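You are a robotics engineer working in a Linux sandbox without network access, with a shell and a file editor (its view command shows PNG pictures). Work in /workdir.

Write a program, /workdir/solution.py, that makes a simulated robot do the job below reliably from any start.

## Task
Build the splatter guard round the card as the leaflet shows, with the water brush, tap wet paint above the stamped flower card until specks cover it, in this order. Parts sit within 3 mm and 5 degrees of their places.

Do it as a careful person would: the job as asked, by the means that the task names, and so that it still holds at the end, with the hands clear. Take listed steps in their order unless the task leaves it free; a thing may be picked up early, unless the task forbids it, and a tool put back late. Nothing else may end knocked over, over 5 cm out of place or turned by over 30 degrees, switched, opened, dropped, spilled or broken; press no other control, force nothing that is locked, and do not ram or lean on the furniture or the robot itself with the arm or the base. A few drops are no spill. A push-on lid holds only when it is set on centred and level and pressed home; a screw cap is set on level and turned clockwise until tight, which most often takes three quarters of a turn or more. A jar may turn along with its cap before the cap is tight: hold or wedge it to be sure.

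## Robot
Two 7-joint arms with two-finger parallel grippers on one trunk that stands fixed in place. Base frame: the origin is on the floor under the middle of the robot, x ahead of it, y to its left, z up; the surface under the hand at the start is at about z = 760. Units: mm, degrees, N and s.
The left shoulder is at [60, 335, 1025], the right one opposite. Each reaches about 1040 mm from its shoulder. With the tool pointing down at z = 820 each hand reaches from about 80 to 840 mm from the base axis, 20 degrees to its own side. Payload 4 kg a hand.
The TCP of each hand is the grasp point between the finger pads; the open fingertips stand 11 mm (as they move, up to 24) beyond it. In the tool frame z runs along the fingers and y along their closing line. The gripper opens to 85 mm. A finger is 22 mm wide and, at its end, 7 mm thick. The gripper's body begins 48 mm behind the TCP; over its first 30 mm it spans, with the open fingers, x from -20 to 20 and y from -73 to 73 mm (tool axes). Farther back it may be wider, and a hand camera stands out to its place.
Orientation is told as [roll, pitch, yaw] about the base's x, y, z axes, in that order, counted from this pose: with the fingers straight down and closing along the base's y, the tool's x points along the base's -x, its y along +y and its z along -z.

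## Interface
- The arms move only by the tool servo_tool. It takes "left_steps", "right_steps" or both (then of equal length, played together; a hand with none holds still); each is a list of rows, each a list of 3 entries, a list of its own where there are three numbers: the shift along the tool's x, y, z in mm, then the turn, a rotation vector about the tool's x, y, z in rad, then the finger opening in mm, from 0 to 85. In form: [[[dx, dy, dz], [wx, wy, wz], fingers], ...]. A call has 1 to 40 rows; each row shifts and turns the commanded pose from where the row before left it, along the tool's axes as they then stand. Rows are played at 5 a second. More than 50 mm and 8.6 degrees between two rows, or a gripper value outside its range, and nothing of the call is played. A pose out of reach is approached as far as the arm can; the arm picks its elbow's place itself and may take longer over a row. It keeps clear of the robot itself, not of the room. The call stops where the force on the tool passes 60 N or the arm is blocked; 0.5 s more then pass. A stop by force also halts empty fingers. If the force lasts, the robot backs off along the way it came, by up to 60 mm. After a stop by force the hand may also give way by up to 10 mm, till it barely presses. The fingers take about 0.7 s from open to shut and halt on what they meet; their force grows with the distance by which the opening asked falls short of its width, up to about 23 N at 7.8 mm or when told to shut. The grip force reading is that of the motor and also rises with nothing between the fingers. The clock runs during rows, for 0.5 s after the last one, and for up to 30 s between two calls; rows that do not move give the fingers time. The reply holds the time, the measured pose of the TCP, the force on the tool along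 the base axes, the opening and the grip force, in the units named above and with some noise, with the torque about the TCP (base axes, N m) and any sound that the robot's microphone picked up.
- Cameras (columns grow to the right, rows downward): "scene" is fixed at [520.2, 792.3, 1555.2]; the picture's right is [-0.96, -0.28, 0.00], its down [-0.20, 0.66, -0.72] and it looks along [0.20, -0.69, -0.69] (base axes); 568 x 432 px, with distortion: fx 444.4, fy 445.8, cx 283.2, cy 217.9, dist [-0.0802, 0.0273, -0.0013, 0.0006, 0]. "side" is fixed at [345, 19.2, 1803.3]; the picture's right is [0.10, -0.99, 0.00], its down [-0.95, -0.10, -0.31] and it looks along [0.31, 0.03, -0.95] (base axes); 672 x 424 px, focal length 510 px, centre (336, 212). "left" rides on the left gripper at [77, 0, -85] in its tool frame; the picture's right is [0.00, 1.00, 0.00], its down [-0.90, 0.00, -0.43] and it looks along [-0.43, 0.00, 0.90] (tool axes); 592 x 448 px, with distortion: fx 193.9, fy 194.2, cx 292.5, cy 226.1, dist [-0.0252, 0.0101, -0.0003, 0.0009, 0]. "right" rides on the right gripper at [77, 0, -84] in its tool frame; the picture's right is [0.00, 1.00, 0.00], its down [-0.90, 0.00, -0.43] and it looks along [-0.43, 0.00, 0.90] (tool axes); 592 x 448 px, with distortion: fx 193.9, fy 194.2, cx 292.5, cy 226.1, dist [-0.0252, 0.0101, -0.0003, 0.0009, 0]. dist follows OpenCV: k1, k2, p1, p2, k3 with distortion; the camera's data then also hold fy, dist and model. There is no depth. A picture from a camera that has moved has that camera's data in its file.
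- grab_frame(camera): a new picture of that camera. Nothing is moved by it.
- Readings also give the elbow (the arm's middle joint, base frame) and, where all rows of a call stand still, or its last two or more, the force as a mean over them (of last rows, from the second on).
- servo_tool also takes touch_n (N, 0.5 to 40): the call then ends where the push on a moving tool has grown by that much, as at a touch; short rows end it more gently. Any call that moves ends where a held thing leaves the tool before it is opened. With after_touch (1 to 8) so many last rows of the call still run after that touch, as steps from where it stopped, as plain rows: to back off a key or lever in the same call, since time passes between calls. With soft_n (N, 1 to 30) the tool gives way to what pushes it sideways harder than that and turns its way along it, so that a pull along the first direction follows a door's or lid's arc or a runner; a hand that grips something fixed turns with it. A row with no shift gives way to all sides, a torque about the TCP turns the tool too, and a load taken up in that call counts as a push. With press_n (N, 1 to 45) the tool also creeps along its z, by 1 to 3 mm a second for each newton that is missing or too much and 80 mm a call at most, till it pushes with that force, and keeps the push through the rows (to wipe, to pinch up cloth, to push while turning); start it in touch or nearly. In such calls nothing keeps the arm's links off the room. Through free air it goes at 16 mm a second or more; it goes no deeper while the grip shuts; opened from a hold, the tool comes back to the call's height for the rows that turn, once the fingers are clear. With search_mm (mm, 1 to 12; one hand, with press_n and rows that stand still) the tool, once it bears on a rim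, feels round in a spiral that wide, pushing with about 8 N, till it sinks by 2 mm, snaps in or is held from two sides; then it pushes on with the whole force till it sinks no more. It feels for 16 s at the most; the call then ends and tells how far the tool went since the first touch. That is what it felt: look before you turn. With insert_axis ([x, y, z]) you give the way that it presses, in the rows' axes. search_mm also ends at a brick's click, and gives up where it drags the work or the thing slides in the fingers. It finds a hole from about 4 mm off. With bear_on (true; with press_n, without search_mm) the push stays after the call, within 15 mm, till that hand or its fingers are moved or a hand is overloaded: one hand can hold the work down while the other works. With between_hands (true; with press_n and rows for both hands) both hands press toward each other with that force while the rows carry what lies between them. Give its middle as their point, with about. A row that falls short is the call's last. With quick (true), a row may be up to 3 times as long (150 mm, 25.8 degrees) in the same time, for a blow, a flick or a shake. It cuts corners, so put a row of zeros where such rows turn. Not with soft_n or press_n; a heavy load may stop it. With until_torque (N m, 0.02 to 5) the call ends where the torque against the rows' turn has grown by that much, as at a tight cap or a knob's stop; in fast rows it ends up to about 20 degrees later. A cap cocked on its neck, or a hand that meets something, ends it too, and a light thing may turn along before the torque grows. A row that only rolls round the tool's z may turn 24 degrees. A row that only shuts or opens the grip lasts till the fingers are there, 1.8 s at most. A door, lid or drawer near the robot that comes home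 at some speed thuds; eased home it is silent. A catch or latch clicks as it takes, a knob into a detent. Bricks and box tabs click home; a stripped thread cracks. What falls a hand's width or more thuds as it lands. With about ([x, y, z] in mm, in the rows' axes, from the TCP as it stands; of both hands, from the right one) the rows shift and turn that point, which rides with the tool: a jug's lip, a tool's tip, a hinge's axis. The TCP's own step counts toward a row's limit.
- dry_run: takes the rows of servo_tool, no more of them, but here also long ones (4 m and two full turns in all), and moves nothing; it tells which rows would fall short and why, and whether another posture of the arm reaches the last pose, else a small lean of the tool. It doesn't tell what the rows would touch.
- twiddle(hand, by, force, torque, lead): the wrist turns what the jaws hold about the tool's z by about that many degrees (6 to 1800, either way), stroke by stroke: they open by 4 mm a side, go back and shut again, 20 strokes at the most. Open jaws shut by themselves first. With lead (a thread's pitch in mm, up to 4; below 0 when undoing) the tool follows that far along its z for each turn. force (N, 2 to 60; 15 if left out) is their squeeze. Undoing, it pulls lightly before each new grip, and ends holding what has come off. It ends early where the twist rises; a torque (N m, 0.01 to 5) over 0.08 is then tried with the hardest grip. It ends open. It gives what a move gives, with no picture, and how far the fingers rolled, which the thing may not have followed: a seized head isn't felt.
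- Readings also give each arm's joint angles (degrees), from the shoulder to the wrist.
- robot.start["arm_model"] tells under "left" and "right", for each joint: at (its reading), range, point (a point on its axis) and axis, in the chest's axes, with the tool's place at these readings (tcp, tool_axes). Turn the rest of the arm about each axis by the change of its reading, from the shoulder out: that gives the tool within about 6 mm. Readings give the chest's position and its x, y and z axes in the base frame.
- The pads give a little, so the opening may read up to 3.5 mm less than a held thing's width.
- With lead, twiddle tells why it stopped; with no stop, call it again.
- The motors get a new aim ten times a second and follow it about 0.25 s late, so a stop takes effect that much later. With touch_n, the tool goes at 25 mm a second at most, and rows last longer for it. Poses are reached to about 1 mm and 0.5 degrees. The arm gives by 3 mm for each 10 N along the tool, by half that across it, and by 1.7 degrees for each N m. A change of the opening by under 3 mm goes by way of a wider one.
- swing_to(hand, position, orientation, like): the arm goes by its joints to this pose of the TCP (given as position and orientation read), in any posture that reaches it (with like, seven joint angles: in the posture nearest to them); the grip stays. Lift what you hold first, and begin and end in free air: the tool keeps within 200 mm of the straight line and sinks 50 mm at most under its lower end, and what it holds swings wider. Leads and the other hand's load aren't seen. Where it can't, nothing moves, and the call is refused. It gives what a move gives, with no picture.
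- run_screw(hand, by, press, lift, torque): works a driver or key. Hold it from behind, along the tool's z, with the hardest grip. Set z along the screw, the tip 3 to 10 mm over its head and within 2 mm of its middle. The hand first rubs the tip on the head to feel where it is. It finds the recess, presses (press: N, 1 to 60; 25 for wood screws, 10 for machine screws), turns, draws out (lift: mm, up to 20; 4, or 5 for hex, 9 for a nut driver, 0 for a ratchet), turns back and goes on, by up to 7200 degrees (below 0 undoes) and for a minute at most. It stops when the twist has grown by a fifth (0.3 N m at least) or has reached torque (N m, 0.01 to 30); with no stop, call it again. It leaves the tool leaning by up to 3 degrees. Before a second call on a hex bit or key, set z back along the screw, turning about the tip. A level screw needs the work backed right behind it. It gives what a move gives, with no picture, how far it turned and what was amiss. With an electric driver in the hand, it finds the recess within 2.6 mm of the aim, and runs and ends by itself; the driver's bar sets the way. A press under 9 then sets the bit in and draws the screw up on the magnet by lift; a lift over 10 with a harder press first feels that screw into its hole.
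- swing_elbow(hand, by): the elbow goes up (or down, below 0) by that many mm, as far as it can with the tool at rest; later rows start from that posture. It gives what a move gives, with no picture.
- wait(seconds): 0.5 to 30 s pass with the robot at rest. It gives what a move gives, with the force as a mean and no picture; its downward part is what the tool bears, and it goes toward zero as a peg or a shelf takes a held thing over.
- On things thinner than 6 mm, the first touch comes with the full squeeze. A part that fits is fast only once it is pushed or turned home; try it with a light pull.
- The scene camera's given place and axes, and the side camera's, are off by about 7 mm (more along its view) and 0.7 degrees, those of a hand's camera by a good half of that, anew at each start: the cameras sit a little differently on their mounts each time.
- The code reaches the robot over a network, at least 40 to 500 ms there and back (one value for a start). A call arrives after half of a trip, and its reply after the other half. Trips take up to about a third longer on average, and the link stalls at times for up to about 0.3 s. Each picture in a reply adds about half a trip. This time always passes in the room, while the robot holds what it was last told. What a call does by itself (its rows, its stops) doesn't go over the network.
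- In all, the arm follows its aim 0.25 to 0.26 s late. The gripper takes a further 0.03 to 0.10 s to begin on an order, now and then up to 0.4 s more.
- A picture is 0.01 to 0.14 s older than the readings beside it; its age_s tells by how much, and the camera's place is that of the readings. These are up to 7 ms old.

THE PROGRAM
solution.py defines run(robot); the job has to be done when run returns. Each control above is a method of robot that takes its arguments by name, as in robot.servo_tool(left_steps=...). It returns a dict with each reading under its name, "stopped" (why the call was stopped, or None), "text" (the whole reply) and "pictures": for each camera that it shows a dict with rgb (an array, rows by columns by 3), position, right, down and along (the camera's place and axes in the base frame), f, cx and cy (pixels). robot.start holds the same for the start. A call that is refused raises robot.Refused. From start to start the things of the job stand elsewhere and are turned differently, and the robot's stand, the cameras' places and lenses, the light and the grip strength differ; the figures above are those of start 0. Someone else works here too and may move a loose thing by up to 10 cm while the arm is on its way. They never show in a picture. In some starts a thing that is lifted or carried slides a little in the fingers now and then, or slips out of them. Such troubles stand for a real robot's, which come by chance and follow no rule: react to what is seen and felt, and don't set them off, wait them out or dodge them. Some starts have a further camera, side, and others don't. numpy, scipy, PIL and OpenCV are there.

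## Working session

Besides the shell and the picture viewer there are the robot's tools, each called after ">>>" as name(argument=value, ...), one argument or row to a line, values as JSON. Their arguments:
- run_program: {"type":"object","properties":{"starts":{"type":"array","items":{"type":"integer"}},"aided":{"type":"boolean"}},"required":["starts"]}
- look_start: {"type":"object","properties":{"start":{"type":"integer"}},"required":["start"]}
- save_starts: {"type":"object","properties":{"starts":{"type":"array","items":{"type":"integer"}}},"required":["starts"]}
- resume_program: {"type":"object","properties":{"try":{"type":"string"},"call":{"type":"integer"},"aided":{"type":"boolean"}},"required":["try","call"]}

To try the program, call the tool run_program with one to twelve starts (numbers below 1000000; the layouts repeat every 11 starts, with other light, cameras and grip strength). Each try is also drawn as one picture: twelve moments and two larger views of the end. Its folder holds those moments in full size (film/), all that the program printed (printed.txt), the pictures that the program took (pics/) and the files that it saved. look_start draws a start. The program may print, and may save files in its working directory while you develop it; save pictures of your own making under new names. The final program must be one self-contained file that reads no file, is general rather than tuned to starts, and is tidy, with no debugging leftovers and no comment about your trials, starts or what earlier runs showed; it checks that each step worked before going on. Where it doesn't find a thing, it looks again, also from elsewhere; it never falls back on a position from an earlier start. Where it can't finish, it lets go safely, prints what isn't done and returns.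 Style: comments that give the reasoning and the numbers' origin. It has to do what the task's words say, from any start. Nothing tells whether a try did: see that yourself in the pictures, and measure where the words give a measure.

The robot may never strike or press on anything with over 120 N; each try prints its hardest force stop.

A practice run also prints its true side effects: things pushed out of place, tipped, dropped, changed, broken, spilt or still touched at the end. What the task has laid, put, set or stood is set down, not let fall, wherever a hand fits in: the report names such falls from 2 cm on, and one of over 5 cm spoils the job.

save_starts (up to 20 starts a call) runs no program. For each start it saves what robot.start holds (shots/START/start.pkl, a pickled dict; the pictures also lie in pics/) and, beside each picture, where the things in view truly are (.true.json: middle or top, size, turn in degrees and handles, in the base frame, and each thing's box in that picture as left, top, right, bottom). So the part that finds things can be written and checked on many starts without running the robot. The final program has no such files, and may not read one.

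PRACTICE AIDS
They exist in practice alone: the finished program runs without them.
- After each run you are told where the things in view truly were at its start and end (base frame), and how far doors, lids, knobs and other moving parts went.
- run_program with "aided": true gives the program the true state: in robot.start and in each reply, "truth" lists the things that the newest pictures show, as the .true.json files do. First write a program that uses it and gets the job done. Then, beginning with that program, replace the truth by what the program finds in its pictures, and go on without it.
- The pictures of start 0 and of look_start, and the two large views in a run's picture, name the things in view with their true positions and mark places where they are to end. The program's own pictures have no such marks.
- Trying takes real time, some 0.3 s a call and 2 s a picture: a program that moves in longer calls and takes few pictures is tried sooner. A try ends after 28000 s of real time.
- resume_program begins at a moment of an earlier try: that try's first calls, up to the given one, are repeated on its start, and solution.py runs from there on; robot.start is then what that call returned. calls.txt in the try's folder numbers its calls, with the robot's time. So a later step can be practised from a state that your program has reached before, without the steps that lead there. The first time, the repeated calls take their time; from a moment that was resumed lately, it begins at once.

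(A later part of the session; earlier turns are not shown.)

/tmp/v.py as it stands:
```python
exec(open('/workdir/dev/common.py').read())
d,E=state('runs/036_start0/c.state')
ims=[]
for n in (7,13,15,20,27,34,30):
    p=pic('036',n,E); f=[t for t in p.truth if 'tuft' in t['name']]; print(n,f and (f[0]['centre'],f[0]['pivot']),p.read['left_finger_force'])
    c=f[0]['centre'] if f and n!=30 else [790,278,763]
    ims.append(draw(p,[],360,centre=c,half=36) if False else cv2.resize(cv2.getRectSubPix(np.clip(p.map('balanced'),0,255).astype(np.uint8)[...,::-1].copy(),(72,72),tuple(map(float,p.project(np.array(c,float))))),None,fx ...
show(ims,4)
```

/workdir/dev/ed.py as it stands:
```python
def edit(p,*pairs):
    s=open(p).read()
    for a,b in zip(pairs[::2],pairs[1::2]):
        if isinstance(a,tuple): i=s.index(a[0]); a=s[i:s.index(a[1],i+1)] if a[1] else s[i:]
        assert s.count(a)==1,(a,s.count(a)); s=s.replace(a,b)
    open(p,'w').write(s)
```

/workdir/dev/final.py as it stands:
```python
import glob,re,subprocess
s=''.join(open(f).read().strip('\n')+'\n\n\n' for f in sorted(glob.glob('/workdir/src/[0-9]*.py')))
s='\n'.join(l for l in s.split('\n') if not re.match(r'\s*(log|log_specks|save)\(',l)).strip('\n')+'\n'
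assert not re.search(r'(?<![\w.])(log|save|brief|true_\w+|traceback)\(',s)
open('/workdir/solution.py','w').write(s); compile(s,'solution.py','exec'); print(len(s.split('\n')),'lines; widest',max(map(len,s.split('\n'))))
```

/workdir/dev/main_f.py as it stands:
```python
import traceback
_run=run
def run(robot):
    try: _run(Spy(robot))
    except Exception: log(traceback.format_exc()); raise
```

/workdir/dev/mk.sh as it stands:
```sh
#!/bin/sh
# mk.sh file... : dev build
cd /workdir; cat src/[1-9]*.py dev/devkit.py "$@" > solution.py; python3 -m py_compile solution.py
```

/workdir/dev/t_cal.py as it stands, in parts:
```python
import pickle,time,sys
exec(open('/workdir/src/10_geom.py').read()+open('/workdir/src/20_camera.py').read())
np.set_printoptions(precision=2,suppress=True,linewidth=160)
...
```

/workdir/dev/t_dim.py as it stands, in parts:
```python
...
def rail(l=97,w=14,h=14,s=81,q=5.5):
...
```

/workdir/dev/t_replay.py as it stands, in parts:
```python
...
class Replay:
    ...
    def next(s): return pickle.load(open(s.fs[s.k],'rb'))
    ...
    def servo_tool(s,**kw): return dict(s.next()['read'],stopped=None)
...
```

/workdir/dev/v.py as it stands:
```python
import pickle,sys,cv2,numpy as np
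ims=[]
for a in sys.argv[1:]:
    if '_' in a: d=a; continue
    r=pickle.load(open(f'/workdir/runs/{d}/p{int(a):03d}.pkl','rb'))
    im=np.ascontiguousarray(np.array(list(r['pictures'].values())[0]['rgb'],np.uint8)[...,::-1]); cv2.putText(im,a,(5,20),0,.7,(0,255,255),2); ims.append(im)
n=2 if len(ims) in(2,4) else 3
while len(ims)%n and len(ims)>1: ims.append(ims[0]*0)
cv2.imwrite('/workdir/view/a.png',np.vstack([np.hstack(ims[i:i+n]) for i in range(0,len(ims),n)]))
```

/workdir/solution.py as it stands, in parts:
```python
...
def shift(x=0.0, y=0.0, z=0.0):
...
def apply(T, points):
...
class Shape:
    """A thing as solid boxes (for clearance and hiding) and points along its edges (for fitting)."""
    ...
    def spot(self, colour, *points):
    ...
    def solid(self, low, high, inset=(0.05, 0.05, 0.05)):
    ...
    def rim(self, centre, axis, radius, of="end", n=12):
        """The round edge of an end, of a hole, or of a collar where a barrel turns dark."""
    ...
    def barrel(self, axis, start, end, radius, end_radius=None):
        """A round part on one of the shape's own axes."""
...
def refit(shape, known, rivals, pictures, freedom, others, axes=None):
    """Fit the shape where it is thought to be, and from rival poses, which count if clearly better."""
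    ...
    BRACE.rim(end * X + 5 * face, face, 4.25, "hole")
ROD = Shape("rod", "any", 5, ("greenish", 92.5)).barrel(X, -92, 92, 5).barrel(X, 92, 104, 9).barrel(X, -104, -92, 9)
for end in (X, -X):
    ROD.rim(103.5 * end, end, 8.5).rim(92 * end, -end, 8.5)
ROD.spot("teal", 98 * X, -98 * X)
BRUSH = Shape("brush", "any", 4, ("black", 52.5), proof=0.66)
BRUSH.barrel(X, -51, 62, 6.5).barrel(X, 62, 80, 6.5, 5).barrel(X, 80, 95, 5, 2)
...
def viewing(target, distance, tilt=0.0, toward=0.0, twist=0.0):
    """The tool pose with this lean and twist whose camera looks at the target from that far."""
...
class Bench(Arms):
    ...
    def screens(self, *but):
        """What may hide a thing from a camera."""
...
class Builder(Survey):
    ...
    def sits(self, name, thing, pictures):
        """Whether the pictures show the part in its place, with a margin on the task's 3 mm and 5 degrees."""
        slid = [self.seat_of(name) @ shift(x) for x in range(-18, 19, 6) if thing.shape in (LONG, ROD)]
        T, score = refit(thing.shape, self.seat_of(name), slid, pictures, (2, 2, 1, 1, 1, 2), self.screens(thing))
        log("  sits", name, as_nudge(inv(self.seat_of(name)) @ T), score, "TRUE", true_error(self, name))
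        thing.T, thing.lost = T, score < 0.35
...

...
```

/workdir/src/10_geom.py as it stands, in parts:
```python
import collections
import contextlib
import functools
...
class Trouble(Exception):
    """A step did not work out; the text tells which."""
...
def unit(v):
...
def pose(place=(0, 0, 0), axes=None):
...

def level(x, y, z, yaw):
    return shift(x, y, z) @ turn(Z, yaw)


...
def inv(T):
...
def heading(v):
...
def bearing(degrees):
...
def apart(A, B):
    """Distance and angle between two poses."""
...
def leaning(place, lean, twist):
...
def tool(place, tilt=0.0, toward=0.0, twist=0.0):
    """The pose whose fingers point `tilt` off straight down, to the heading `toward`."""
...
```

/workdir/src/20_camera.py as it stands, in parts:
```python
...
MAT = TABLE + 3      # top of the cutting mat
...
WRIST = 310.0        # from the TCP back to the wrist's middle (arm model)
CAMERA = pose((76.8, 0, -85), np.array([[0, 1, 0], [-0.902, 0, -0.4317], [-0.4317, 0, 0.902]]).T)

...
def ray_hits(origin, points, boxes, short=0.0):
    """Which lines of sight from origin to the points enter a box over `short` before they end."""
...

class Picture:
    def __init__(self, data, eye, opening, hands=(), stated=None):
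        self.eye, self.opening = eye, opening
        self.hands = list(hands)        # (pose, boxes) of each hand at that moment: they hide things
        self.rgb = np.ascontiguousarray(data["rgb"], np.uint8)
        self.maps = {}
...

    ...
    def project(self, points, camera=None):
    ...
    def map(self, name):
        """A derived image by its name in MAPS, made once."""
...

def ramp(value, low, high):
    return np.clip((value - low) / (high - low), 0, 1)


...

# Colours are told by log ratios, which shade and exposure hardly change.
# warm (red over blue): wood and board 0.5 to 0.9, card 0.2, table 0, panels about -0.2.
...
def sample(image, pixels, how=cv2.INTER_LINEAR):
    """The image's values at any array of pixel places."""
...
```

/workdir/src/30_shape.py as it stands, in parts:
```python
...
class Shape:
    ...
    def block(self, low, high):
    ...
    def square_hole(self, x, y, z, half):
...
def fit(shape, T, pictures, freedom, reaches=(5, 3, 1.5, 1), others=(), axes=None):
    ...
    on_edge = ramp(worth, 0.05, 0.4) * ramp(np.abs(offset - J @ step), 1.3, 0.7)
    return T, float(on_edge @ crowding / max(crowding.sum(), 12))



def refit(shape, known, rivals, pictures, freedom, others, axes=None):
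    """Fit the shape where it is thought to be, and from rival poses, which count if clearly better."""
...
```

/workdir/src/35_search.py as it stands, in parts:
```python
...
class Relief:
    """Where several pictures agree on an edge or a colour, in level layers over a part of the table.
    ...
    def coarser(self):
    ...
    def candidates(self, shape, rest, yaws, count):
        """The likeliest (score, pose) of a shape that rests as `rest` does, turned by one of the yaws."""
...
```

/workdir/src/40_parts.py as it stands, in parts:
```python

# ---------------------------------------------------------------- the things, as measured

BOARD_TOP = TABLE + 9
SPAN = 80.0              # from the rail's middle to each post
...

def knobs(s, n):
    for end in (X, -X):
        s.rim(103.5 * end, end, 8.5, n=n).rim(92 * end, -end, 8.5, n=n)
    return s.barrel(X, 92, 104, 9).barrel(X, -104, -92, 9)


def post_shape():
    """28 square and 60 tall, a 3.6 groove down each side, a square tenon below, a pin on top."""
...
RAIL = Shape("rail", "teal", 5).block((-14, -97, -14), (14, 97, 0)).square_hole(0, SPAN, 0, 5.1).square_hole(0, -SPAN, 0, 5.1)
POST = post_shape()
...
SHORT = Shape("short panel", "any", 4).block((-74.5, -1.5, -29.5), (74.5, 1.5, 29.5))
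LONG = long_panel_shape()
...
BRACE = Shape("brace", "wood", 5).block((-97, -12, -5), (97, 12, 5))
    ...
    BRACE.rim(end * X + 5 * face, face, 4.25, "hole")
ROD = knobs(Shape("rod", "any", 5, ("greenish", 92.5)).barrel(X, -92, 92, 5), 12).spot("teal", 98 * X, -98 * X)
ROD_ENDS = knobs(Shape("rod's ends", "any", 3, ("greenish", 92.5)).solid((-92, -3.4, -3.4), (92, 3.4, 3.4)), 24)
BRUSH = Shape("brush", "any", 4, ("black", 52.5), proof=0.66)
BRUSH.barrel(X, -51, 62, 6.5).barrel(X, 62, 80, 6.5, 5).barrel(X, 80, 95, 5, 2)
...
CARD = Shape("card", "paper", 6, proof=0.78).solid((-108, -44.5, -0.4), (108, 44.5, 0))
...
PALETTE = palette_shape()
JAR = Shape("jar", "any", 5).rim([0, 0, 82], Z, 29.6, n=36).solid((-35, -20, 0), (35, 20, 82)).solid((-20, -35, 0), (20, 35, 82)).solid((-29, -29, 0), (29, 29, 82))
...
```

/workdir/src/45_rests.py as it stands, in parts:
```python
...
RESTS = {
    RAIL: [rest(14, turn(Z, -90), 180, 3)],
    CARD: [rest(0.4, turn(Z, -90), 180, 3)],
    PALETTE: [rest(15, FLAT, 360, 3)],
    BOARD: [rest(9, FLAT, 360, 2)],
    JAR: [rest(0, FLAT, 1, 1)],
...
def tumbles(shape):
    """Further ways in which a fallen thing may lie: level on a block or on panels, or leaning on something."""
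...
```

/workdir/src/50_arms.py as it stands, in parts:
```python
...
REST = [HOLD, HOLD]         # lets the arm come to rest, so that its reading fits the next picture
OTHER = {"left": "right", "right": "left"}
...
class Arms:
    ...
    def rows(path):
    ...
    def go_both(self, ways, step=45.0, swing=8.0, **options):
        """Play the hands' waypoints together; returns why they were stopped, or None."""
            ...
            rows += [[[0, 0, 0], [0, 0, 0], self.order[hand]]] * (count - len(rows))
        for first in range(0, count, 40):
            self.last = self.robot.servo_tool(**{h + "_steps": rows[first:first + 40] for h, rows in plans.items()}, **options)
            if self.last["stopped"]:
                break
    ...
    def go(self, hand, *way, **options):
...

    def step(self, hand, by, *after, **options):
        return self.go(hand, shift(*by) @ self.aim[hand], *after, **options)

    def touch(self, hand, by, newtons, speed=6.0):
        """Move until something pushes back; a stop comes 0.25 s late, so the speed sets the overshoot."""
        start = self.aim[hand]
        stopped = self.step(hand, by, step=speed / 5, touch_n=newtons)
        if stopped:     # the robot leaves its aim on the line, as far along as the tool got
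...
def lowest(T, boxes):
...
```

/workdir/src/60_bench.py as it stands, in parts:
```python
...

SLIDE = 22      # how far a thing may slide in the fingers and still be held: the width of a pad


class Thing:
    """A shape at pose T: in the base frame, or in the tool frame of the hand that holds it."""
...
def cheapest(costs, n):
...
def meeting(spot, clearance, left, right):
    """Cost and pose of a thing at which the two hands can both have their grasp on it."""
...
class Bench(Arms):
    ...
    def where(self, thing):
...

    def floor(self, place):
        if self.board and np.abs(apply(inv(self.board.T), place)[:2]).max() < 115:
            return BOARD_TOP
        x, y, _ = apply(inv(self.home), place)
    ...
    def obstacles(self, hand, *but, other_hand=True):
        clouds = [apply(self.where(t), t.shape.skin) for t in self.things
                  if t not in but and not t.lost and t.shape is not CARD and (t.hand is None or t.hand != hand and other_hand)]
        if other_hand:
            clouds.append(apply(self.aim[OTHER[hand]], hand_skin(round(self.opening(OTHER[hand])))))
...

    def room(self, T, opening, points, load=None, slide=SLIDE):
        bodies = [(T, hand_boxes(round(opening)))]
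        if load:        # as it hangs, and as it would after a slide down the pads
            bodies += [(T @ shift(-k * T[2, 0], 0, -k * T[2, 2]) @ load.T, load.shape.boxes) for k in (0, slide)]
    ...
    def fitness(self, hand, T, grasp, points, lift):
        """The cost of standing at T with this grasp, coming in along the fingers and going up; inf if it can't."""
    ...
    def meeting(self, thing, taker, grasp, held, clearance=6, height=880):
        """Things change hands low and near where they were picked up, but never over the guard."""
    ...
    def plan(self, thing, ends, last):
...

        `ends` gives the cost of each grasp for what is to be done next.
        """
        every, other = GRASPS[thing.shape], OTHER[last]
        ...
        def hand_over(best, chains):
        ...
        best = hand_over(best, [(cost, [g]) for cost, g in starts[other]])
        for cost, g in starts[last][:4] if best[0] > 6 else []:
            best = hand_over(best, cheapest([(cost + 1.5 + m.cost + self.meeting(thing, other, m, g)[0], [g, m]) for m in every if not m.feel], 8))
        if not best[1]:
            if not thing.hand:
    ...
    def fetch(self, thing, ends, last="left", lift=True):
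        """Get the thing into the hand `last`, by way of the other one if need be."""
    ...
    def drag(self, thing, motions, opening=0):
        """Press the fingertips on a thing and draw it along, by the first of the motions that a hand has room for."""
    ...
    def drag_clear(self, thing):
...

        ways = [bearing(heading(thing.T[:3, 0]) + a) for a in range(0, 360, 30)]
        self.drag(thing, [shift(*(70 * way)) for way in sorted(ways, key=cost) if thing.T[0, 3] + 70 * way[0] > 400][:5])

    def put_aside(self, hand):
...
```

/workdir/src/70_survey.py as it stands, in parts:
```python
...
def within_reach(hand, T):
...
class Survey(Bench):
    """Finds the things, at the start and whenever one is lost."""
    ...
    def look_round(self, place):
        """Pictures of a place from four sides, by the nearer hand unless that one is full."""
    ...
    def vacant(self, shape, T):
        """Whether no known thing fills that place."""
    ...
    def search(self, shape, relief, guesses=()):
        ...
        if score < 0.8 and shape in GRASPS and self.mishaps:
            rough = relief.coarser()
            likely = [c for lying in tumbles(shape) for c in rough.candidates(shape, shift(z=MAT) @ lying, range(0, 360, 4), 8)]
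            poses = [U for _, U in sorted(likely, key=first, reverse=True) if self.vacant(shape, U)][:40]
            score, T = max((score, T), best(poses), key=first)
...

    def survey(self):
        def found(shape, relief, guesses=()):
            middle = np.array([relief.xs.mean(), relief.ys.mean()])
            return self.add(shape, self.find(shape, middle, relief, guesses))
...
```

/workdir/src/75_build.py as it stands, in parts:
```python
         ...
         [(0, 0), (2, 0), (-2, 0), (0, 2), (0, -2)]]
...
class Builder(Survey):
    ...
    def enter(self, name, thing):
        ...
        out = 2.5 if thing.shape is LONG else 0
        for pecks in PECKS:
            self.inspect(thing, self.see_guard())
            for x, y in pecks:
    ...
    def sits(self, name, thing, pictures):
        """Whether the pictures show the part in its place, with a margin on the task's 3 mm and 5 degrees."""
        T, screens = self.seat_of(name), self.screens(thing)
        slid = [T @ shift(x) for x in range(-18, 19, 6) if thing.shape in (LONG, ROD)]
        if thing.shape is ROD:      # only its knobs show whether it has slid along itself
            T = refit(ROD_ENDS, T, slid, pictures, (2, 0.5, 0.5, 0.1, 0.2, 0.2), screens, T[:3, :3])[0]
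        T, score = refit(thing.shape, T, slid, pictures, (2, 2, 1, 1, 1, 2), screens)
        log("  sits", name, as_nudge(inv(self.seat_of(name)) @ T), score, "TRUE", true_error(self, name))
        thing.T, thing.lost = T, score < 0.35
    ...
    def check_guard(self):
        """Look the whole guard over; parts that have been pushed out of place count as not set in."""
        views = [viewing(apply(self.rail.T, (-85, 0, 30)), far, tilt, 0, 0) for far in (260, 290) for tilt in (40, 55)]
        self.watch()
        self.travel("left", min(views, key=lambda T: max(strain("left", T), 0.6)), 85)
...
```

```bash
cd /workdir; python3 dev/v.py 077_start222 329 330 077_start223 203 204
```

```text
(no output)
```

View /workdir/view/a.png

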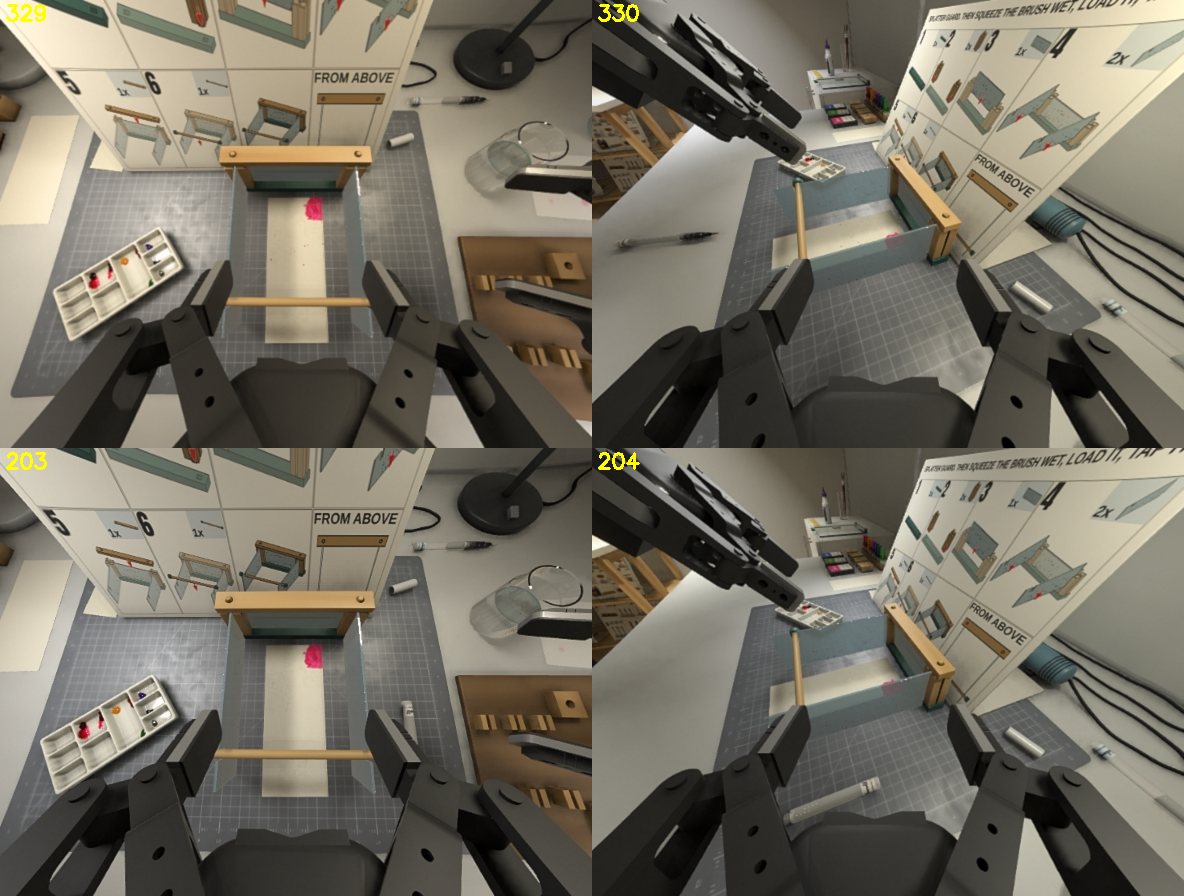

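```bash
cd /workdir; cat > /tmp/e.py <<'E'
exec(open('dev/ed.py').read())
edit('src/40_parts.py',
'''ROD = knobs(Shape("rod", "any", 5, ("greenish", 92.5)).barrel(X, -92, 92, 5), 12).spot("teal", 98 * X, -98 * X)
ROD_ENDS = knobs(Shape("rod's ends", "any", 3, ("greenish", 92.5)).solid((-92, -3.4, -3.4), (92, 3.4, 3.4)), 24)
''',
'''ROD = Shape("rod", "any", 5, ("greenish", 92.5)).barrel(X, -92, 92, 5).barrel(X, 92, 104, 9).barrel(X, -104, -92, 9)
for end in (X, -X):
    ROD.rim(103.5 * end, end, 8.5).rim(92 * end, -end, 8.5)
ROD.spot("teal", 98 * X, -98 * X)
''',
'''def knobs(s, n):
    for end in (X, -X):
        s.rim(103.5 * end, end, 8.5, n=n).rim(92 * end, -end, 8.5, n=n)
    return s.barrel(X, 92, 104, 9).barrel(X, -104, -92, 9)


def post_shape():''','''def post_shape():''')
edit('src/75_build.py',
'''        T, screens = self.seat_of(name), self.screens(thing)
        slid = [T @ shift(x) for x in range(-18, 19, 6) if thing.shape in (LONG, ROD)]
        if thing.shape is ROD:      # only its knobs show whether it has slid along itself
            T = refit(ROD_ENDS, T, slid, pictures, (2, 0.5, 0.5, 0.1, 0.2, 0.2), screens, T[:3, :3])[0]
        T, score = refit(thing.shape, T, slid, pictures, (2, 2, 1, 1, 1, 2), screens)
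''',
'''        slid = [self.seat_of(name) @ shift(x) for x in range(-18, 19, 6) if thing.shape in (LONG, ROD)]
        T, score = refit(thing.shape, self.seat_of(name), slid, pictures, (2, 2, 1, 1, 1, 2), self.screens(thing))
''',
'''        views = [viewing(apply(self.rail.T, (-85, 0, 30)), far, tilt, 0, 0) for far in (260, 290) for tilt in (40, 55)]
''','''        rod = apply(self.rail.T, (-185, 0, 45))     # in the picture's middle, so that the fingers don't hide its knobs
        views = [viewing(rod, far, tilt) for far in (210, 240) for tilt in (30, 45)]
''')
E
python3 /tmp/e.py; python3 dev/final.py; awk 'length>120{print FILENAME":"FNR": "length}' solution.py | wc -l; awk 'length>130{print FNR": "$0}' solution.py
```

```text
2185 lines; widest 164
41
744:     return s.solid((-104, -1.5, -36.5), (96, 1.5, 18)).solid((-64, -1.5, -21.5), (104, 1.5, 36.5)).solid((-104, -1.5, 17), (-75, 1.5, 36.5))
782: JAR = Shape("jar", "any", 5).rim([0, 0, 82], Z, 29.6, n=36).solid((-35, -20, 0), (35, 20, 82)).solid((-20, -35, 0), (20, 35, 82)).solid((-29, -29, 0), (29, 29, 82))
1346:             best = hand_over(best, cheapest([(cost + 1.5 + m.cost + self.meeting(thing, other, m, g)[0], [g, m]) for m in every if not m.feel], 8))
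1508:         spots = [min(tops, key=lambda p: np.linalg.norm(p - apply(thing.T, k * length * X) - 10 * Z)) for k in (0, -0.4, 0.4, -0.8, 0.8)]
1602:                 self.go_both({hand: [within_reach(hand, tool(middles[hand] + place + aside * Y, tilt, toward, side * twist)), *REST]
1754:         relief = Relief(pictures.pop("right") + self.look_round(corner + (-200, -470)), corner + (-440, -760), corner + (100, -200))
```

```bash
cd /workdir; python3 dev/lint.py; for f in src/*.py; do awk -v f=$f 'length>120 && $0 !~ /^ *(log|save)\(/{print f":"FNR": "$0}' $f; done
```

```text
unused globals []
unused attrs []
unknown self attrs {'HEADINGS'}
src/20_camera.py:30:         side += [((-half, *(np.minimum(p, q) - 5.5)), (half, *(np.maximum(p, q) + 5.5))) for p, q in zip(joints, joints[1:])]
src/20_camera.py:180:     "tinted": lambda p: 0.3 + 0.7 * ramp(np.abs(p.map("log") @ np.float32([-1, 1.3, -0.3])), 0.03, 0.075) * (1 - p.map("wood")),
src/20_camera.py:183:     "black": lambda p: ramp(ndimage.maximum_filter(ndimage.grey_opening(p.map("light"), 3), 11) - p.map("light"), 0.2, 0.45),
src/20_camera.py:186:     "paper": lambda p: ramp(ndimage.grey_opening(p.map("light"), 5) - ndimage.minimum_filter(p.map("light"), 13), 0.12, 0.25),
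src/20_camera.py:272:         return (np.array([p.project(points, c) for p, c in zip(pictures, cameras)]) - pixels) * seen[..., None], points[:, 2]
src/30_shape.py:143:     profile = sum(sample(picture.map("channels"), line + k * unit(along)[:, None], cv2.INTER_CUBIC) for k in (-1.2, 0, 1.2)) / 3
src/30_shape.py:205:     ranked = [(score, T, score)] + [(rival - 0.08 - 0.08 * ramp(max(apart(U, known)), 2, 6), U, rival) for U, rival in rivals]
src/35_search.py:75:         for name, spots in shape.spots + [(shape.colour, 0.7 * e[chosen[::3], :3])] * (shape.colour in ("wood", "teal")):
src/40_parts.py:42:     return s.solid((-104, -1.5, -36.5), (96, 1.5, 18)).solid((-64, -1.5, -21.5), (104, 1.5, 36.5)).solid((-104, -1.5, 17), (-75, 1.5, 36.5))
src/40_parts.py:56: RAIL = Shape("rail", "teal", 5).block((-14, -97, -14), (14, 97, 0)).square_hole(0, SPAN, 0, 5.1).square_hole(0, -SPAN, 0, 5.1)
src/40_parts.py:80: JAR = Shape("jar", "any", 5).rim([0, 0, 82], Z, 29.6, n=36).solid((-35, -20, 0), (35, 20, 82)).solid((-20, -35, 0), (20, 35, 82)).solid((-29, -29, 0), (29, 29, 82))
src/45_rests.py:32:     rolls = {LONG: range(-72, 91, 18), SHORT: range(-72, 91, 18), BRACE: (-45, 0, 45, 90), POST: (-30, 0, 30)}.get(shape, [0])
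src/50_arms.py:78:                 poses = [leaning(T[:3, 3] + f * (goal - T)[:3, 3], lean + f * (new_lean - lean), now + f * by) for f in shares]
src/50_arms.py:101:             self.last = self.robot.servo_tool(**{h + "_steps": rows[first:first + 40] for h, rows in plans.items()}, **options)
src/60_bench.py:77:                   if t not in but and not t.lost and t.shape is not CARD and (t.hand is None or t.hand != hand and other_hand)]
src/60_bench.py:94:         for up, back in ((None, 0), (0, 0), (30, 0), (60, 0), (30, 80), (100, 0), (100, 80), (60, 160), (150, 0), (150, 160)):
src/60_bench.py:216:             if min(self.room(H @ held.T, held.opening, points, thing), self.room(H @ grasp.T, grasp.opening, points)) > 20:
src/60_bench.py:232:             points = points[points[:, 2] > min(self.floor(thing.T[:3, 3]), lowest(thing.T, thing.shape.boxes) + 1) + 0.5]
src/60_bench.py:240:             for cost, chain in sorted([(a + b + 1.5, [*chain, end]) for a, chain in chains for b, end in finals], key=first):
src/60_bench.py:247:             best = hand_over(best, cheapest([(cost + 1.5 + m.cost + self.meeting(thing, other, m, g)[0], [g, m]) for m in every if not m.feel], 8))
src/60_bench.py:297:         for slack in (1.3, 1.5, 2, 2.5, 3):     # the opening has steps of 0.3, each worth up to 4 N; err on the light side
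src/60_bench.py:411:         spots = [min(tops, key=lambda p: np.linalg.norm(p - apply(thing.T, k * length * X) - 10 * Z)) for k in (0, -0.4, 0.4, -0.8, 0.8)]
src/60_bench.py:437:         self.drag(thing, [shift(*(70 * way)) for way in sorted(ways, key=cost) if thing.T[0, 3] + 70 * way[0] > 400][:5])
src/70_survey.py:6: VIEWS = [(150, 0, 0, (0, 0, 230)), (100, 30, 0, (-40, -30, 160)), (70, 30, 90, (0, -40, 220)), (20, 35, 90, (0, -60, 140)),
src/70_survey.py:44:                 self.go_both({hand: [within_reach(hand, tool(middles[hand] + place + aside * Y, tilt, toward, side * twist)), *REST]
src/70_survey.py:113:             likely = [[T for _, T in relief.candidates(shape, shift(z=floor) @ lying, yaws, 10) if self.vacant(shape, T)]
src/70_survey.py:119:             likely = [c for lying in tumbles(shape) for c in rough.candidates(shape, shift(z=MAT) @ lying, range(0, 360, 4), 8)]
src/70_survey.py:199:         self.rail, self.card, self.palette, self.brush = (found(shape, relief) for shape in (RAIL, CARD, PALETTE, BRUSH))
src/70_survey.py:202:         relief = Relief(pictures.pop("right") + self.look_round(corner + (-200, -470)), corner + (-440, -760), corner + (100, -200))
src/75_build.py:47:         views = [viewing(target, far, tilt, toward, toward) for far in (270, 330) for tilt in (70, 55) for toward in (70, 55, 40)]
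src/75_build.py:98:                 self.touch("left", (0, 0, depth - 7 - self.offset(name, thing)[2]), 6 if thing.shape in (POST, SHORT) else 4)
src/75_build.py:127:         way = [shift(*(apply(rail, (x, 0, z)) - apply(dipped, tip))) @ dipped for x, z in ((6, 12), (-15, 12), (-60, 40))]
src/75_build.py:147:         return max(free, key=lambda t: (bool(t.hand), np.linalg.norm(self.offset(name, t)) < 40, -t.failures, t.T[1, 3]))
src/75_build.py:157:         self.fetch(thing, lambda g: self.fitness("left", goal @ g.plain, g, points, hover - stop) if g.final else np.inf,
src/80_paint.py:58:         """The left hand's pose with the tuft over the pink paint: steep enough for the well, and with the wrist bent."""
src/80_paint.py:77:             poses[hand] = pose(T[:3, 3] + way, Rotation.from_rotvec(np.cross(arm, way) / (arm @ arm)).as_matrix() @ T[:3, :3])
src/80_paint.py:90:             if all(self.room(T["right"], 85, points) > 18 < self.room(T["left"], 13, points, self.brush, 0) for T in sweep):
src/80_paint.py:147:         """Specks in each cell, from a close look through the guard's open end; hidden parts count like those round them."""
src/80_paint.py:166:             hidden |= ray_hits(apply(inv(U), picture.place), apply(inv(U), grid.reshape(-1, 3)), boxes).reshape(hidden.shape)
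src/80_paint.py:172:         return counts + (1 - shares) * ndimage.gaussian_filter(1.0 * counts, 0.6) / (ndimage.gaussian_filter(shares, 0.6) + 0.02)
src/80_paint.py:202:         self.fetch(self.brush, lambda g: np.inf if g.final else self.fitness("right", place @ g.plain, g, points, 40), "right")
```

```bash
cd /workdir; cp -r src /tmp/src_before_tidy; cat dev/ed.py; cat > /tmp/e.py <<'E'
exec(open('dev/ed.py').read())
edit('src/10_geom.py',
'''import collections
''','''"""Build the splatter guard round the card, then spatter the card with the water brush.

1. Survey. The hand cameras calibrate themselves on marks on the table. Each
   thing is then found by laying a model of its edges over their pictures.
2. Guard. In the leaflet's order: two posts, the back panel, two side panels,
   the brace and the rod. Each part is measured again in the fingers, felt into
   its joint, and looked at in its place before the next one is fetched.
3. Paint. The left hand squeezes the brush wet, loads it in the palette and
   taps it on the right hand's fingers above the card, until a close look shows
   specks all over the card. The brush is laid back and the guard looked over.

A step that does not work out raises Trouble. The hands then get clear, what is
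lost is looked for, and the step is done again. The sizes of the things are
fixed here; where they stand comes from the pictures of this run alone.
"""

import collections
''',
'''def level(x, y, z, yaw):
''','''def level(x, y, z, yaw):
    """The pose of a thing that lies level."""
''')
edit('src/20_camera.py',
'''        side += [((-half, *(np.minimum(p, q) - 5.5)), (half, *(np.maximum(p, q) + 5.5))) for p, q in zip(joints, joints[1:])]
''','''        for p, q in zip(joints, joints[1:]):
            side.append(((-half, *(np.minimum(p, q) - 5.5)), (half, *(np.maximum(p, q) + 5.5))))
''',
'''CAMERA = pose(''','''# A hand camera's place and axes in the tool frame, as the task gives them.
CAMERA = pose(''',
'''# Colours are told by log ratios''','''def smoothed(picture, width):
    """The picture's brightness without the bright lines that are narrower than `width` pixels."""
    return ndimage.grey_opening(picture.map("light"), width)


# Colours are told by log ratios''',
'''    "tinted": lambda p: 0.3 + 0.7 * ramp(np.abs(p.map("log") @ np.float32([-1, 1.3, -0.3])), 0.03, 0.075) * (1 - p.map("wood")),
''','''    "cyan": lambda p: p.map("log") @ np.float32([-1, 1.3, -0.3]),
    "tinted": lambda p: 0.3 + 0.7 * ramp(np.abs(p.map("cyan")), 0.03, 0.075) * (1 - p.map("wood")),
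''',
'''ndimage.maximum_filter(ndimage.grey_opening(p.map("light"), 3), 11)''','''ndimage.maximum_filter(smoothed(p, 3), 11)''',
'''ramp(ndimage.grey_opening(p.map("light"), 5) -''','''ramp(smoothed(p, 5) -''',
'''        return (np.array([p.project(points, c) for p, c in zip(pictures, cameras)]) - pixels) * seen[..., None], points[:, 2]
''','''        shown = np.array([p.project(points, c) for p, c in zip(pictures, cameras)])
        return (shown - pixels) * seen[..., None], points[:, 2]
''',
'''class Picture:
''','''class Picture:
    """A hand camera's picture, with its lens and its pose."""

''',
'''def ramp(value, low, high):
''','''def ramp(value, low, high):
    """A soft threshold: 0 at `low`, 1 at `high`."""
''')
edit('src/30_shape.py',
'''    profile = sum(sample(picture.map("channels"), line + k * unit(along)[:, None], cv2.INTER_CUBIC) for k in (-1.2, 0, 1.2)) / 3
''','''    beside = [line + k * unit(along)[:, None] for k in (-1.2, 0, 1.2)]      # three lines even out the grain
    profile = sum(sample(picture.map("channels"), pixels, cv2.INTER_CUBIC) for pixels in beside) / 3
''',
'''    ranked = [(score, T, score)] + [(rival - 0.08 - 0.08 * ramp(max(apart(U, known)), 2, 6), U, rival) for U, rival in rivals]
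    return max(ranked, key=first)[1:]''','''    ranked = [(rival - 0.08 - 0.08 * ramp(max(apart(U, known)), 2, 6), U, rival) for U, rival in rivals]
    return max([(score, T, score), *ranked], key=first)[1:]''',
'''max(crowding.sum(), 12))



def refit''','''max(crowding.sum(), 12))


def refit''')
edit('src/35_search.py',
'''        for name, spots in shape.spots + [(shape.colour, 0.7 * e[chosen[::3], :3])] * (shape.colour in ("wood", "teal")):
''','''        body = [(shape.colour, 0.7 * e[chosen[::3], :3])] if shape.colour in ("wood", "teal") else []
        for name, spots in shape.spots + body:
''')
edit('src/40_parts.py',
'''the things, as measured
''','''the things
# Their sizes were measured beforehand, the details in close pictures by the hand cameras.
''',
'''    return s.solid((-104, -1.5, -36.5), (96, 1.5, 18)).solid((-64, -1.5, -21.5), (104, 1.5, 36.5)).solid((-104, -1.5, 17), (-75, 1.5, 36.5))
''','''    s.solid((-104, -1.5, -36.5), (96, 1.5, 18)).solid((-64, -1.5, -21.5), (104, 1.5, 36.5))
    return s.solid((-104, -1.5, 17), (-75, 1.5, 36.5))
''',
'''RAIL = Shape("rail", "teal", 5).block((-14, -97, -14), (14, 97, 0)).square_hole(0, SPAN, 0, 5.1).square_hole(0, -SPAN, 0, 5.1)
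''','''RAIL = Shape("rail", "teal", 5).block((-14, -97, -14), (14, 97, 0))
RAIL.square_hole(0, SPAN, 0, 5.1).square_hole(0, -SPAN, 0, 5.1)
''',
'''JAR = Shape("jar", "any", 5).rim([0, 0, 82], Z, 29.6, n=36).solid(''','''JAR = Shape("jar", "any", 5).rim([0, 0, 82], Z, 29.6, n=36)     # of clear glass, so only its mouth shows
JAR.solid(''')
edit('src/45_rests.py',
'''    rolls = {LONG: range(-72, 91, 18), SHORT: range(-72, 91, 18), BRACE: (-45, 0, 45, 90), POST: (-30, 0, 30)}.get(shape, [0])
''','''    any_way = range(-72, 91, 18)
    rolls = {LONG: any_way, SHORT: any_way, BRACE: (-45, 0, 45, 90), POST: (-30, 0, 30)}.get(shape, [0])
''')
edit('src/50_arms.py',
'''                poses = [leaning(T[:3, 3] + f * (goal - T)[:3, 3], lean + f * (new_lean - lean), now + f * by) for f in shares]
''','''                poses = [leaning(T[:3, 3] + f * (goal - T)[:3, 3], lean + f * (new_lean - lean), now + f * by)
                         for f in shares]
''',
'''        for first in range(0, count, 40):
            self.last = self.robot.servo_tool(**{h + "_steps": rows[first:first + 40] for h, rows in plans.items()}, **options)
''','''        for done in range(0, count, 40):        # a call takes 40 rows at most
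            steps = {hand + "_steps": rows[done:done + 40] for hand, rows in plans.items()}
            self.last = self.robot.servo_tool(**steps, **options)
''',
'''    def step(self, hand, by, *after, **options):
        return self.go(hand, shift(*by) @ self.aim[hand], *after, **options)

''','',
'''        stopped = self.step(hand, by, step=speed / 5, touch_n=newtons)''','''        stopped = self.go(hand, shift(*by) @ start, step=speed / 5, touch_n=newtons)''')
edit('src/60_bench.py',
'''        clouds = [apply(self.where(t), t.shape.skin) for t in self.things
                  if t not in but and not t.lost and t.shape is not CARD and (t.hand is None or t.hand != hand and other_hand)]
''','''        """Points on all that this hand could run into."""
        holders = (None, OTHER[hand]) if other_hand else (None,)
        clouds = [apply(self.where(t), t.shape.skin) for t in self.things
                  if t not in but and not t.lost and t.shape is not CARD and t.hand in holders]
''',
'''        for up, back in ((None, 0), (0, 0), (30, 0), (60, 0), (30, 80), (100, 0), (100, 80), (60, 160), (150, 0), (150, 160)):
''','''        for up, back in DETOURS:
''',
'''the width of a pad
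''','''the width of a pad
# Ways to a goal: straight there, or that far over its higher end and drawn back that far toward the robot.
DETOURS = [(None, 0), (0, 0), (30, 0), (60, 0), (30, 80), (100, 0), (100, 80), (60, 160), (150, 0), (150, 160)]
''',
'''    def room(self, T, opening, points, load=None, slide=SLIDE):
''','''    def room(self, T, opening, points, load=None, slide=SLIDE):
        """The least distance of a hand at T, and of its load, from the points and the table."""
''',
'''    def floor(self, place):
''','''    def floor(self, place):
        """The height of the board, the mat or the table there. The mat reaches 304 and 234 from the rail's middle."""
''',
'''            if min(self.room(H @ held.T, held.opening, points, thing), self.room(H @ grasp.T, grasp.opening, points)) > 20:
''','''            if all(self.room(H @ g.T, g.opening, points, load) > 20 for g, load in ((held, thing), (grasp, None))):
''',
'''            points = points[points[:, 2] > min(self.floor(thing.T[:3, 3]), lowest(thing.T, thing.shape.boxes) + 1) + 0.5]
''','''            ground = min(self.floor(thing.T[:3, 3]), lowest(thing.T, thing.shape.boxes) + 1)
            points = points[points[:, 2] > ground + 0.5]
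''',
'''            for cost, chain in sorted([(a + b + 1.5, [*chain, end]) for a, chain in chains for b, end in finals], key=first):
''','''            longer = [(a + b + 1.5, [*chain, end]) for a, chain in chains for b, end in finals]
            for cost, chain in sorted(longer, key=first):
''',
'''        for cost, g in starts[last][:4] if best[0] > 6 else []:
            best = hand_over(best, cheapest([(cost + 1.5 + m.cost + self.meeting(thing, other, m, g)[0], [g, m]) for m in every if not m.feel], 8))
''','''        for cost, g in starts[last][:4] if best[0] > 6 else []:     # to the other hand and back
            chains = [(cost + 1.5 + m.cost + self.meeting(thing, other, m, g)[0], [g, m]) for m in every if not m.feel]
            best = hand_over(best, cheapest(chains, 8))
''',
'''        `ends` gives the cost of each grasp for what is to be done next.
''','''        `ends` gives the cost of each grasp for what is to be done next. An arm near
        the end of a joint costs 1, a change of hands 1.5, and over 12 is not worth a try.
''',
'''        for slack in (1.3, 1.5, 2, 2.5, 3):     # the opening has steps of 0.3, each worth up to 4 N; err on the light side
''','''        # The opening goes in steps of 0.3, each worth up to 4 N, so ever more is let pass on the light side.
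        for slack in (1.2, 1.3, 1.6, 2, 3):
''',
'''        spots = [min(tops, key=lambda p: np.linalg.norm(p - apply(thing.T, k * length * X) - 10 * Z)) for k in (0, -0.4, 0.4, -0.8, 0.8)]
''','''        spots = [min(tops, key=lambda p: np.linalg.norm(p - apply(thing.T, k * length * X) - 10 * Z))
                 for k in (0, -0.4, 0.4, -0.8, 0.8)]
''',
'''        ways = [bearing(heading(thing.T[:3, 0]) + a) for a in range(0, 360, 30)]
        self.drag(thing, [shift(*(70 * way)) for way in sorted(ways, key=cost) if thing.T[0, 3] + 70 * way[0] > 400][:5])
''','''        ways = sorted((bearing(heading(thing.T[:3, 0]) + a) for a in range(0, 360, 30)), key=cost)
        ways = [way for way in ways if thing.T[0, 3] + 70 * way[0] > 400]       # not toward the table's edge
        self.drag(thing, [shift(*(70 * way)) for way in ways[:5]])
''')
edit('src/70_survey.py',
'''VIEWS = [(150, 0, 0, (0, 0, 230)), (100, 30, 0, (-40, -30, 160)), (70, 30, 90, (0, -40, 220)), (20, 35, 90, (0, -60, 140)),
         (0, 35, -90, (0, 80, 190)), (-50, 30, -30, (-20, 40, 130)), (-90, 25, 0, (30, -20, 200))]
''','''VIEWS = [(150, 0, 0, (0, 0, 230)), (100, 30, 0, (-40, -30, 160)), (70, 30, 90, (0, -40, 220)),
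         (20, 35, 90, (0, -60, 140)), (0, 35, -90, (0, 80, 190)), (-50, 30, -30, (-20, 40, 130)),
         (-90, 25, 0, (30, -20, 200))]
''',
'''                self.go_both({hand: [within_reach(hand, tool(middles[hand] + place + aside * Y, tilt, toward, side * twist)), *REST]
                              for hand, side in (("left", -1), ("right", 1))})
''','''                goals = {hand: tool(middles[hand] + place + aside * Y, tilt, toward, side * twist)
                         for hand, side in (("left", -1), ("right", 1))}
                self.go_both({hand: [within_reach(hand, T), *REST] for hand, T in goals.items()})
''',
'''            likely = [[T for _, T in relief.candidates(shape, shift(z=floor) @ lying, yaws, 10) if self.vacant(shape, T)]
                      for lying, yaws in RESTS[shape] for floor in floors]
''','''            rests = [(shift(z=floor) @ lying, yaws) for lying, yaws in RESTS[shape] for floor in floors]
            likely = [[T for _, T in relief.candidates(shape, *how, 10) if self.vacant(shape, T)] for how in rests]
''',
'''            rough = relief.coarser()
            likely = [c for lying in tumbles(shape) for c in rough.candidates(shape, shift(z=MAT) @ lying, range(0, 360, 4), 8)]
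''','''            rough, yaws = relief.coarser(), range(0, 360, 4)
            likely = [c for lying in tumbles(shape) for c in rough.candidates(shape, shift(z=MAT) @ lying, yaws, 8)]
''',
'''        self.rail, self.card, self.palette, self.brush = (found(shape, relief) for shape in (RAIL, CARD, PALETTE, BRUSH))
''','''        self.rail, self.card, self.palette, self.brush = (found(s, relief) for s in (RAIL, CARD, PALETTE, BRUSH))
''',
'''        relief = Relief(pictures.pop("right") + self.look_round(corner + (-200, -470)), corner + (-440, -760), corner + (100, -200))
''','''        pictures["right"] += self.look_round(corner + (-200, -470))
        relief = Relief(pictures.pop("right"), corner + (-440, -760), corner + (100, -200))
''',
'''    def survey(self):
''','''    def survey(self):
        """Find the things on the mat, round the rail, and then those to the right of the mat."""
''')
edit('src/75_build.py',
'''        views = [viewing(target, far, tilt, toward, toward) for far in (270, 330) for tilt in (70, 55) for toward in (70, 55, 40)]
''','''        views = [viewing(target, far, tilt, toward, toward)
                 for far, tilt, toward in itertools.product((270, 330), (70, 55), (70, 55, 40))]
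''',
'''                self.touch("left", (0, 0, depth - 7 - self.offset(name, thing)[2]), 6 if thing.shape in (POST, SHORT) else 4)
''','''                self.touch("left", (0, 0, depth - 7 - self.offset(name, thing)[2]), newtons)
''',
'''        for pecks in PECKS:
''','''        newtons = 6 if thing.shape in (POST, SHORT) else 4      # these two fit closely and rub
        for pecks in PECKS:
''',
'''        way = [shift(*(apply(rail, (x, 0, z)) - apply(dipped, tip))) @ dipped for x, z in ((6, 12), (-15, 12), (-60, 40))]
''','''        tip_way = apply(rail, [(6, 0, 12), (-15, 0, 12), (-60, 0, 40)])
        way = [shift(*(place - apply(dipped, tip))) @ dipped for place in tip_way]
''',
'''        return max(free, key=lambda t: (bool(t.hand), np.linalg.norm(self.offset(name, t)) < 40, -t.failures, t.T[1, 3]))
''','''        there = [thing for thing in free if np.linalg.norm(self.offset(name, thing)) < 40]
        return max(free, key=lambda thing: (bool(thing.hand), thing in there, -thing.failures, thing.T[1, 3]))
''',
'''        self.fetch(thing, lambda g: self.fitness("left", goal @ g.plain, g, points, hover - stop) if g.final else np.inf,
                   lift=not in_joint)
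''','''
        def cost(grasp):
            return self.fitness("left", goal @ grasp.plain, grasp, points, hover - stop) if grasp.final else np.inf

        self.fetch(thing, cost, lift=not in_joint)
''')
edit('src/80_paint.py',
'''"""The left hand's pose with the tuft over the pink paint: steep enough for the well, and with the wrist bent."""''',
'''"""The left hand's pose with the tuft over the pink paint: steep enough for the well, with the wrist bent."""''',
'''            poses[hand] = pose(T[:3, 3] + way, Rotation.from_rotvec(np.cross(arm, way) / (arm @ arm)).as_matrix() @ T[:3, :3])
''','''            swung = Rotation.from_rotvec(np.cross(arm, way) / (arm @ arm)).as_matrix()
            poses[hand] = pose(T[:3, 3] + way, swung @ T[:3, :3])
''',
'''            if all(self.room(T["right"], 85, points) > 18 < self.room(T["left"], 13, points, self.brush, 0) for T in sweep):
''','''            if all(min(self.room(T["right"], 85, points), self.room(T["left"], 13, points, self.brush, 0)) > 18
                   for T in sweep):
''',
'''"""Specks in each cell, from a close look through the guard's open end; hidden parts count like those round them."""''',
'''"""The specks in each cell, from a close look through the guard's open end."""''',
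'''            hidden |= ray_hits(apply(inv(U), picture.place), apply(inv(U), grid.reshape(-1, 3)), boxes).reshape(hidden.shape)
''','''            screened = ray_hits(apply(inv(U), picture.place), apply(inv(U), grid.reshape(-1, 3)), boxes)
            hidden |= screened.reshape(hidden.shape)
''',
'''        return counts + (1 - shares) * ndimage.gaussian_filter(1.0 * counts, 0.6) / (ndimage.gaussian_filter(shares, 0.6) + 0.02)
''','''        # What the rod or the flower hides is taken to be like the card round it.
        density = ndimage.gaussian_filter(1.0 * counts, 0.6) / (ndimage.gaussian_filter(shares, 0.6) + 0.02)
        return counts + (1 - shares) * density
''',
'''        self.fetch(self.brush, lambda g: np.inf if g.final else self.fitness("right", place @ g.plain, g, points, 40), "right")
''','''
        def cost(grasp):        # held like a pen, it can't be laid flat
            return np.inf if grasp.final else self.fitness("right", place @ grasp.plain, grasp, points, 40)

        self.fetch(self.brush, cost, "right")
''')
E
python3 /tmp/e.py; grep -n "\.step(" src/*.py dev/main_[dfg].py; python3 dev/final.py;  python3 dev/lint.py; cat dev/t_replay.py
```

```text
def edit(p,*pairs):
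    s=open(p).read()
    for a,b in zip(pairs[::2],pairs[1::2]):
        if isinstance(a,tuple): i=s.index(a[0]); a=s[i:s.index(a[1],i+1)] if a[1] else s[i:]
        assert s.count(a)==1,(a,s.count(a)); s=s.replace(a,b)
    open(p,'w').write(s)
2252 lines; widest 120
unused globals []
unused attrs []
unknown self attrs {'HEADINGS'}
# replays the survey of recorded tries
exec(open('/workdir/dev/t_lost.py').read())
import multiprocessing as mp
P=[]
class Replay:
    Refused=KeyError
    def __init__(s,run):
        s.fs=sorted(glob.glob(f'/workdir/runs/{run}/p[0-9]*.pkl')); s.k=0; s.start=s.next()['read']
    def next(s): return pickle.load(open(s.fs[s.k],'rb'))
    def grab_frame(s,camera):
        r=s.next(); s.k+=1; assert camera in r['pictures'],'diverged'; return r
    def servo_tool(s,**kw): return dict(s.next()['read'],stopped=None)
    swing_elbow=servo_tool
def one(run):
    global log
    out=[]; log=lambda *a: a[0]=='search' and out.append(f'{a[1][:5]} {a[2]:.2f}')
    try: Painter(Replay(run)).survey()
    except Exception as e: out.append(repr(e))
    return run+' '+' '.join(out)
with mp.Pool(2) as p:
    for o in p.imap(one,sys.argv[1:]): print(o)
```

```bash
cd /workdir; sed -i "s/stopped=None)/stopped=None,text='')/" dev/t_replay.py; python3 dev/t_replay.py 077_start215 077_start222; sh dev/mk.sh dev/main_f.py; python3 dev/lint.py | grep -v unused
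```

```text
077_start215 rail 0.84 card 0.89 palet 0.79 brush 0.96 board 0.69 jar 0.81 long  0.78 long  0.72 short 0.78 rod 0.75 brace 0.81 post 0.88 post 0.81
077_start222 rail 0.80 card 0.94 palet 0.86 brush 0.94 board 0.69 jar 0.88 long  0.82 long  0.74 short 0.86 rod 0.82 brace 0.88 post 0.88 post 0.22 post 0.41 post 0.92
unknown self attrs {'HEADINGS'}
```

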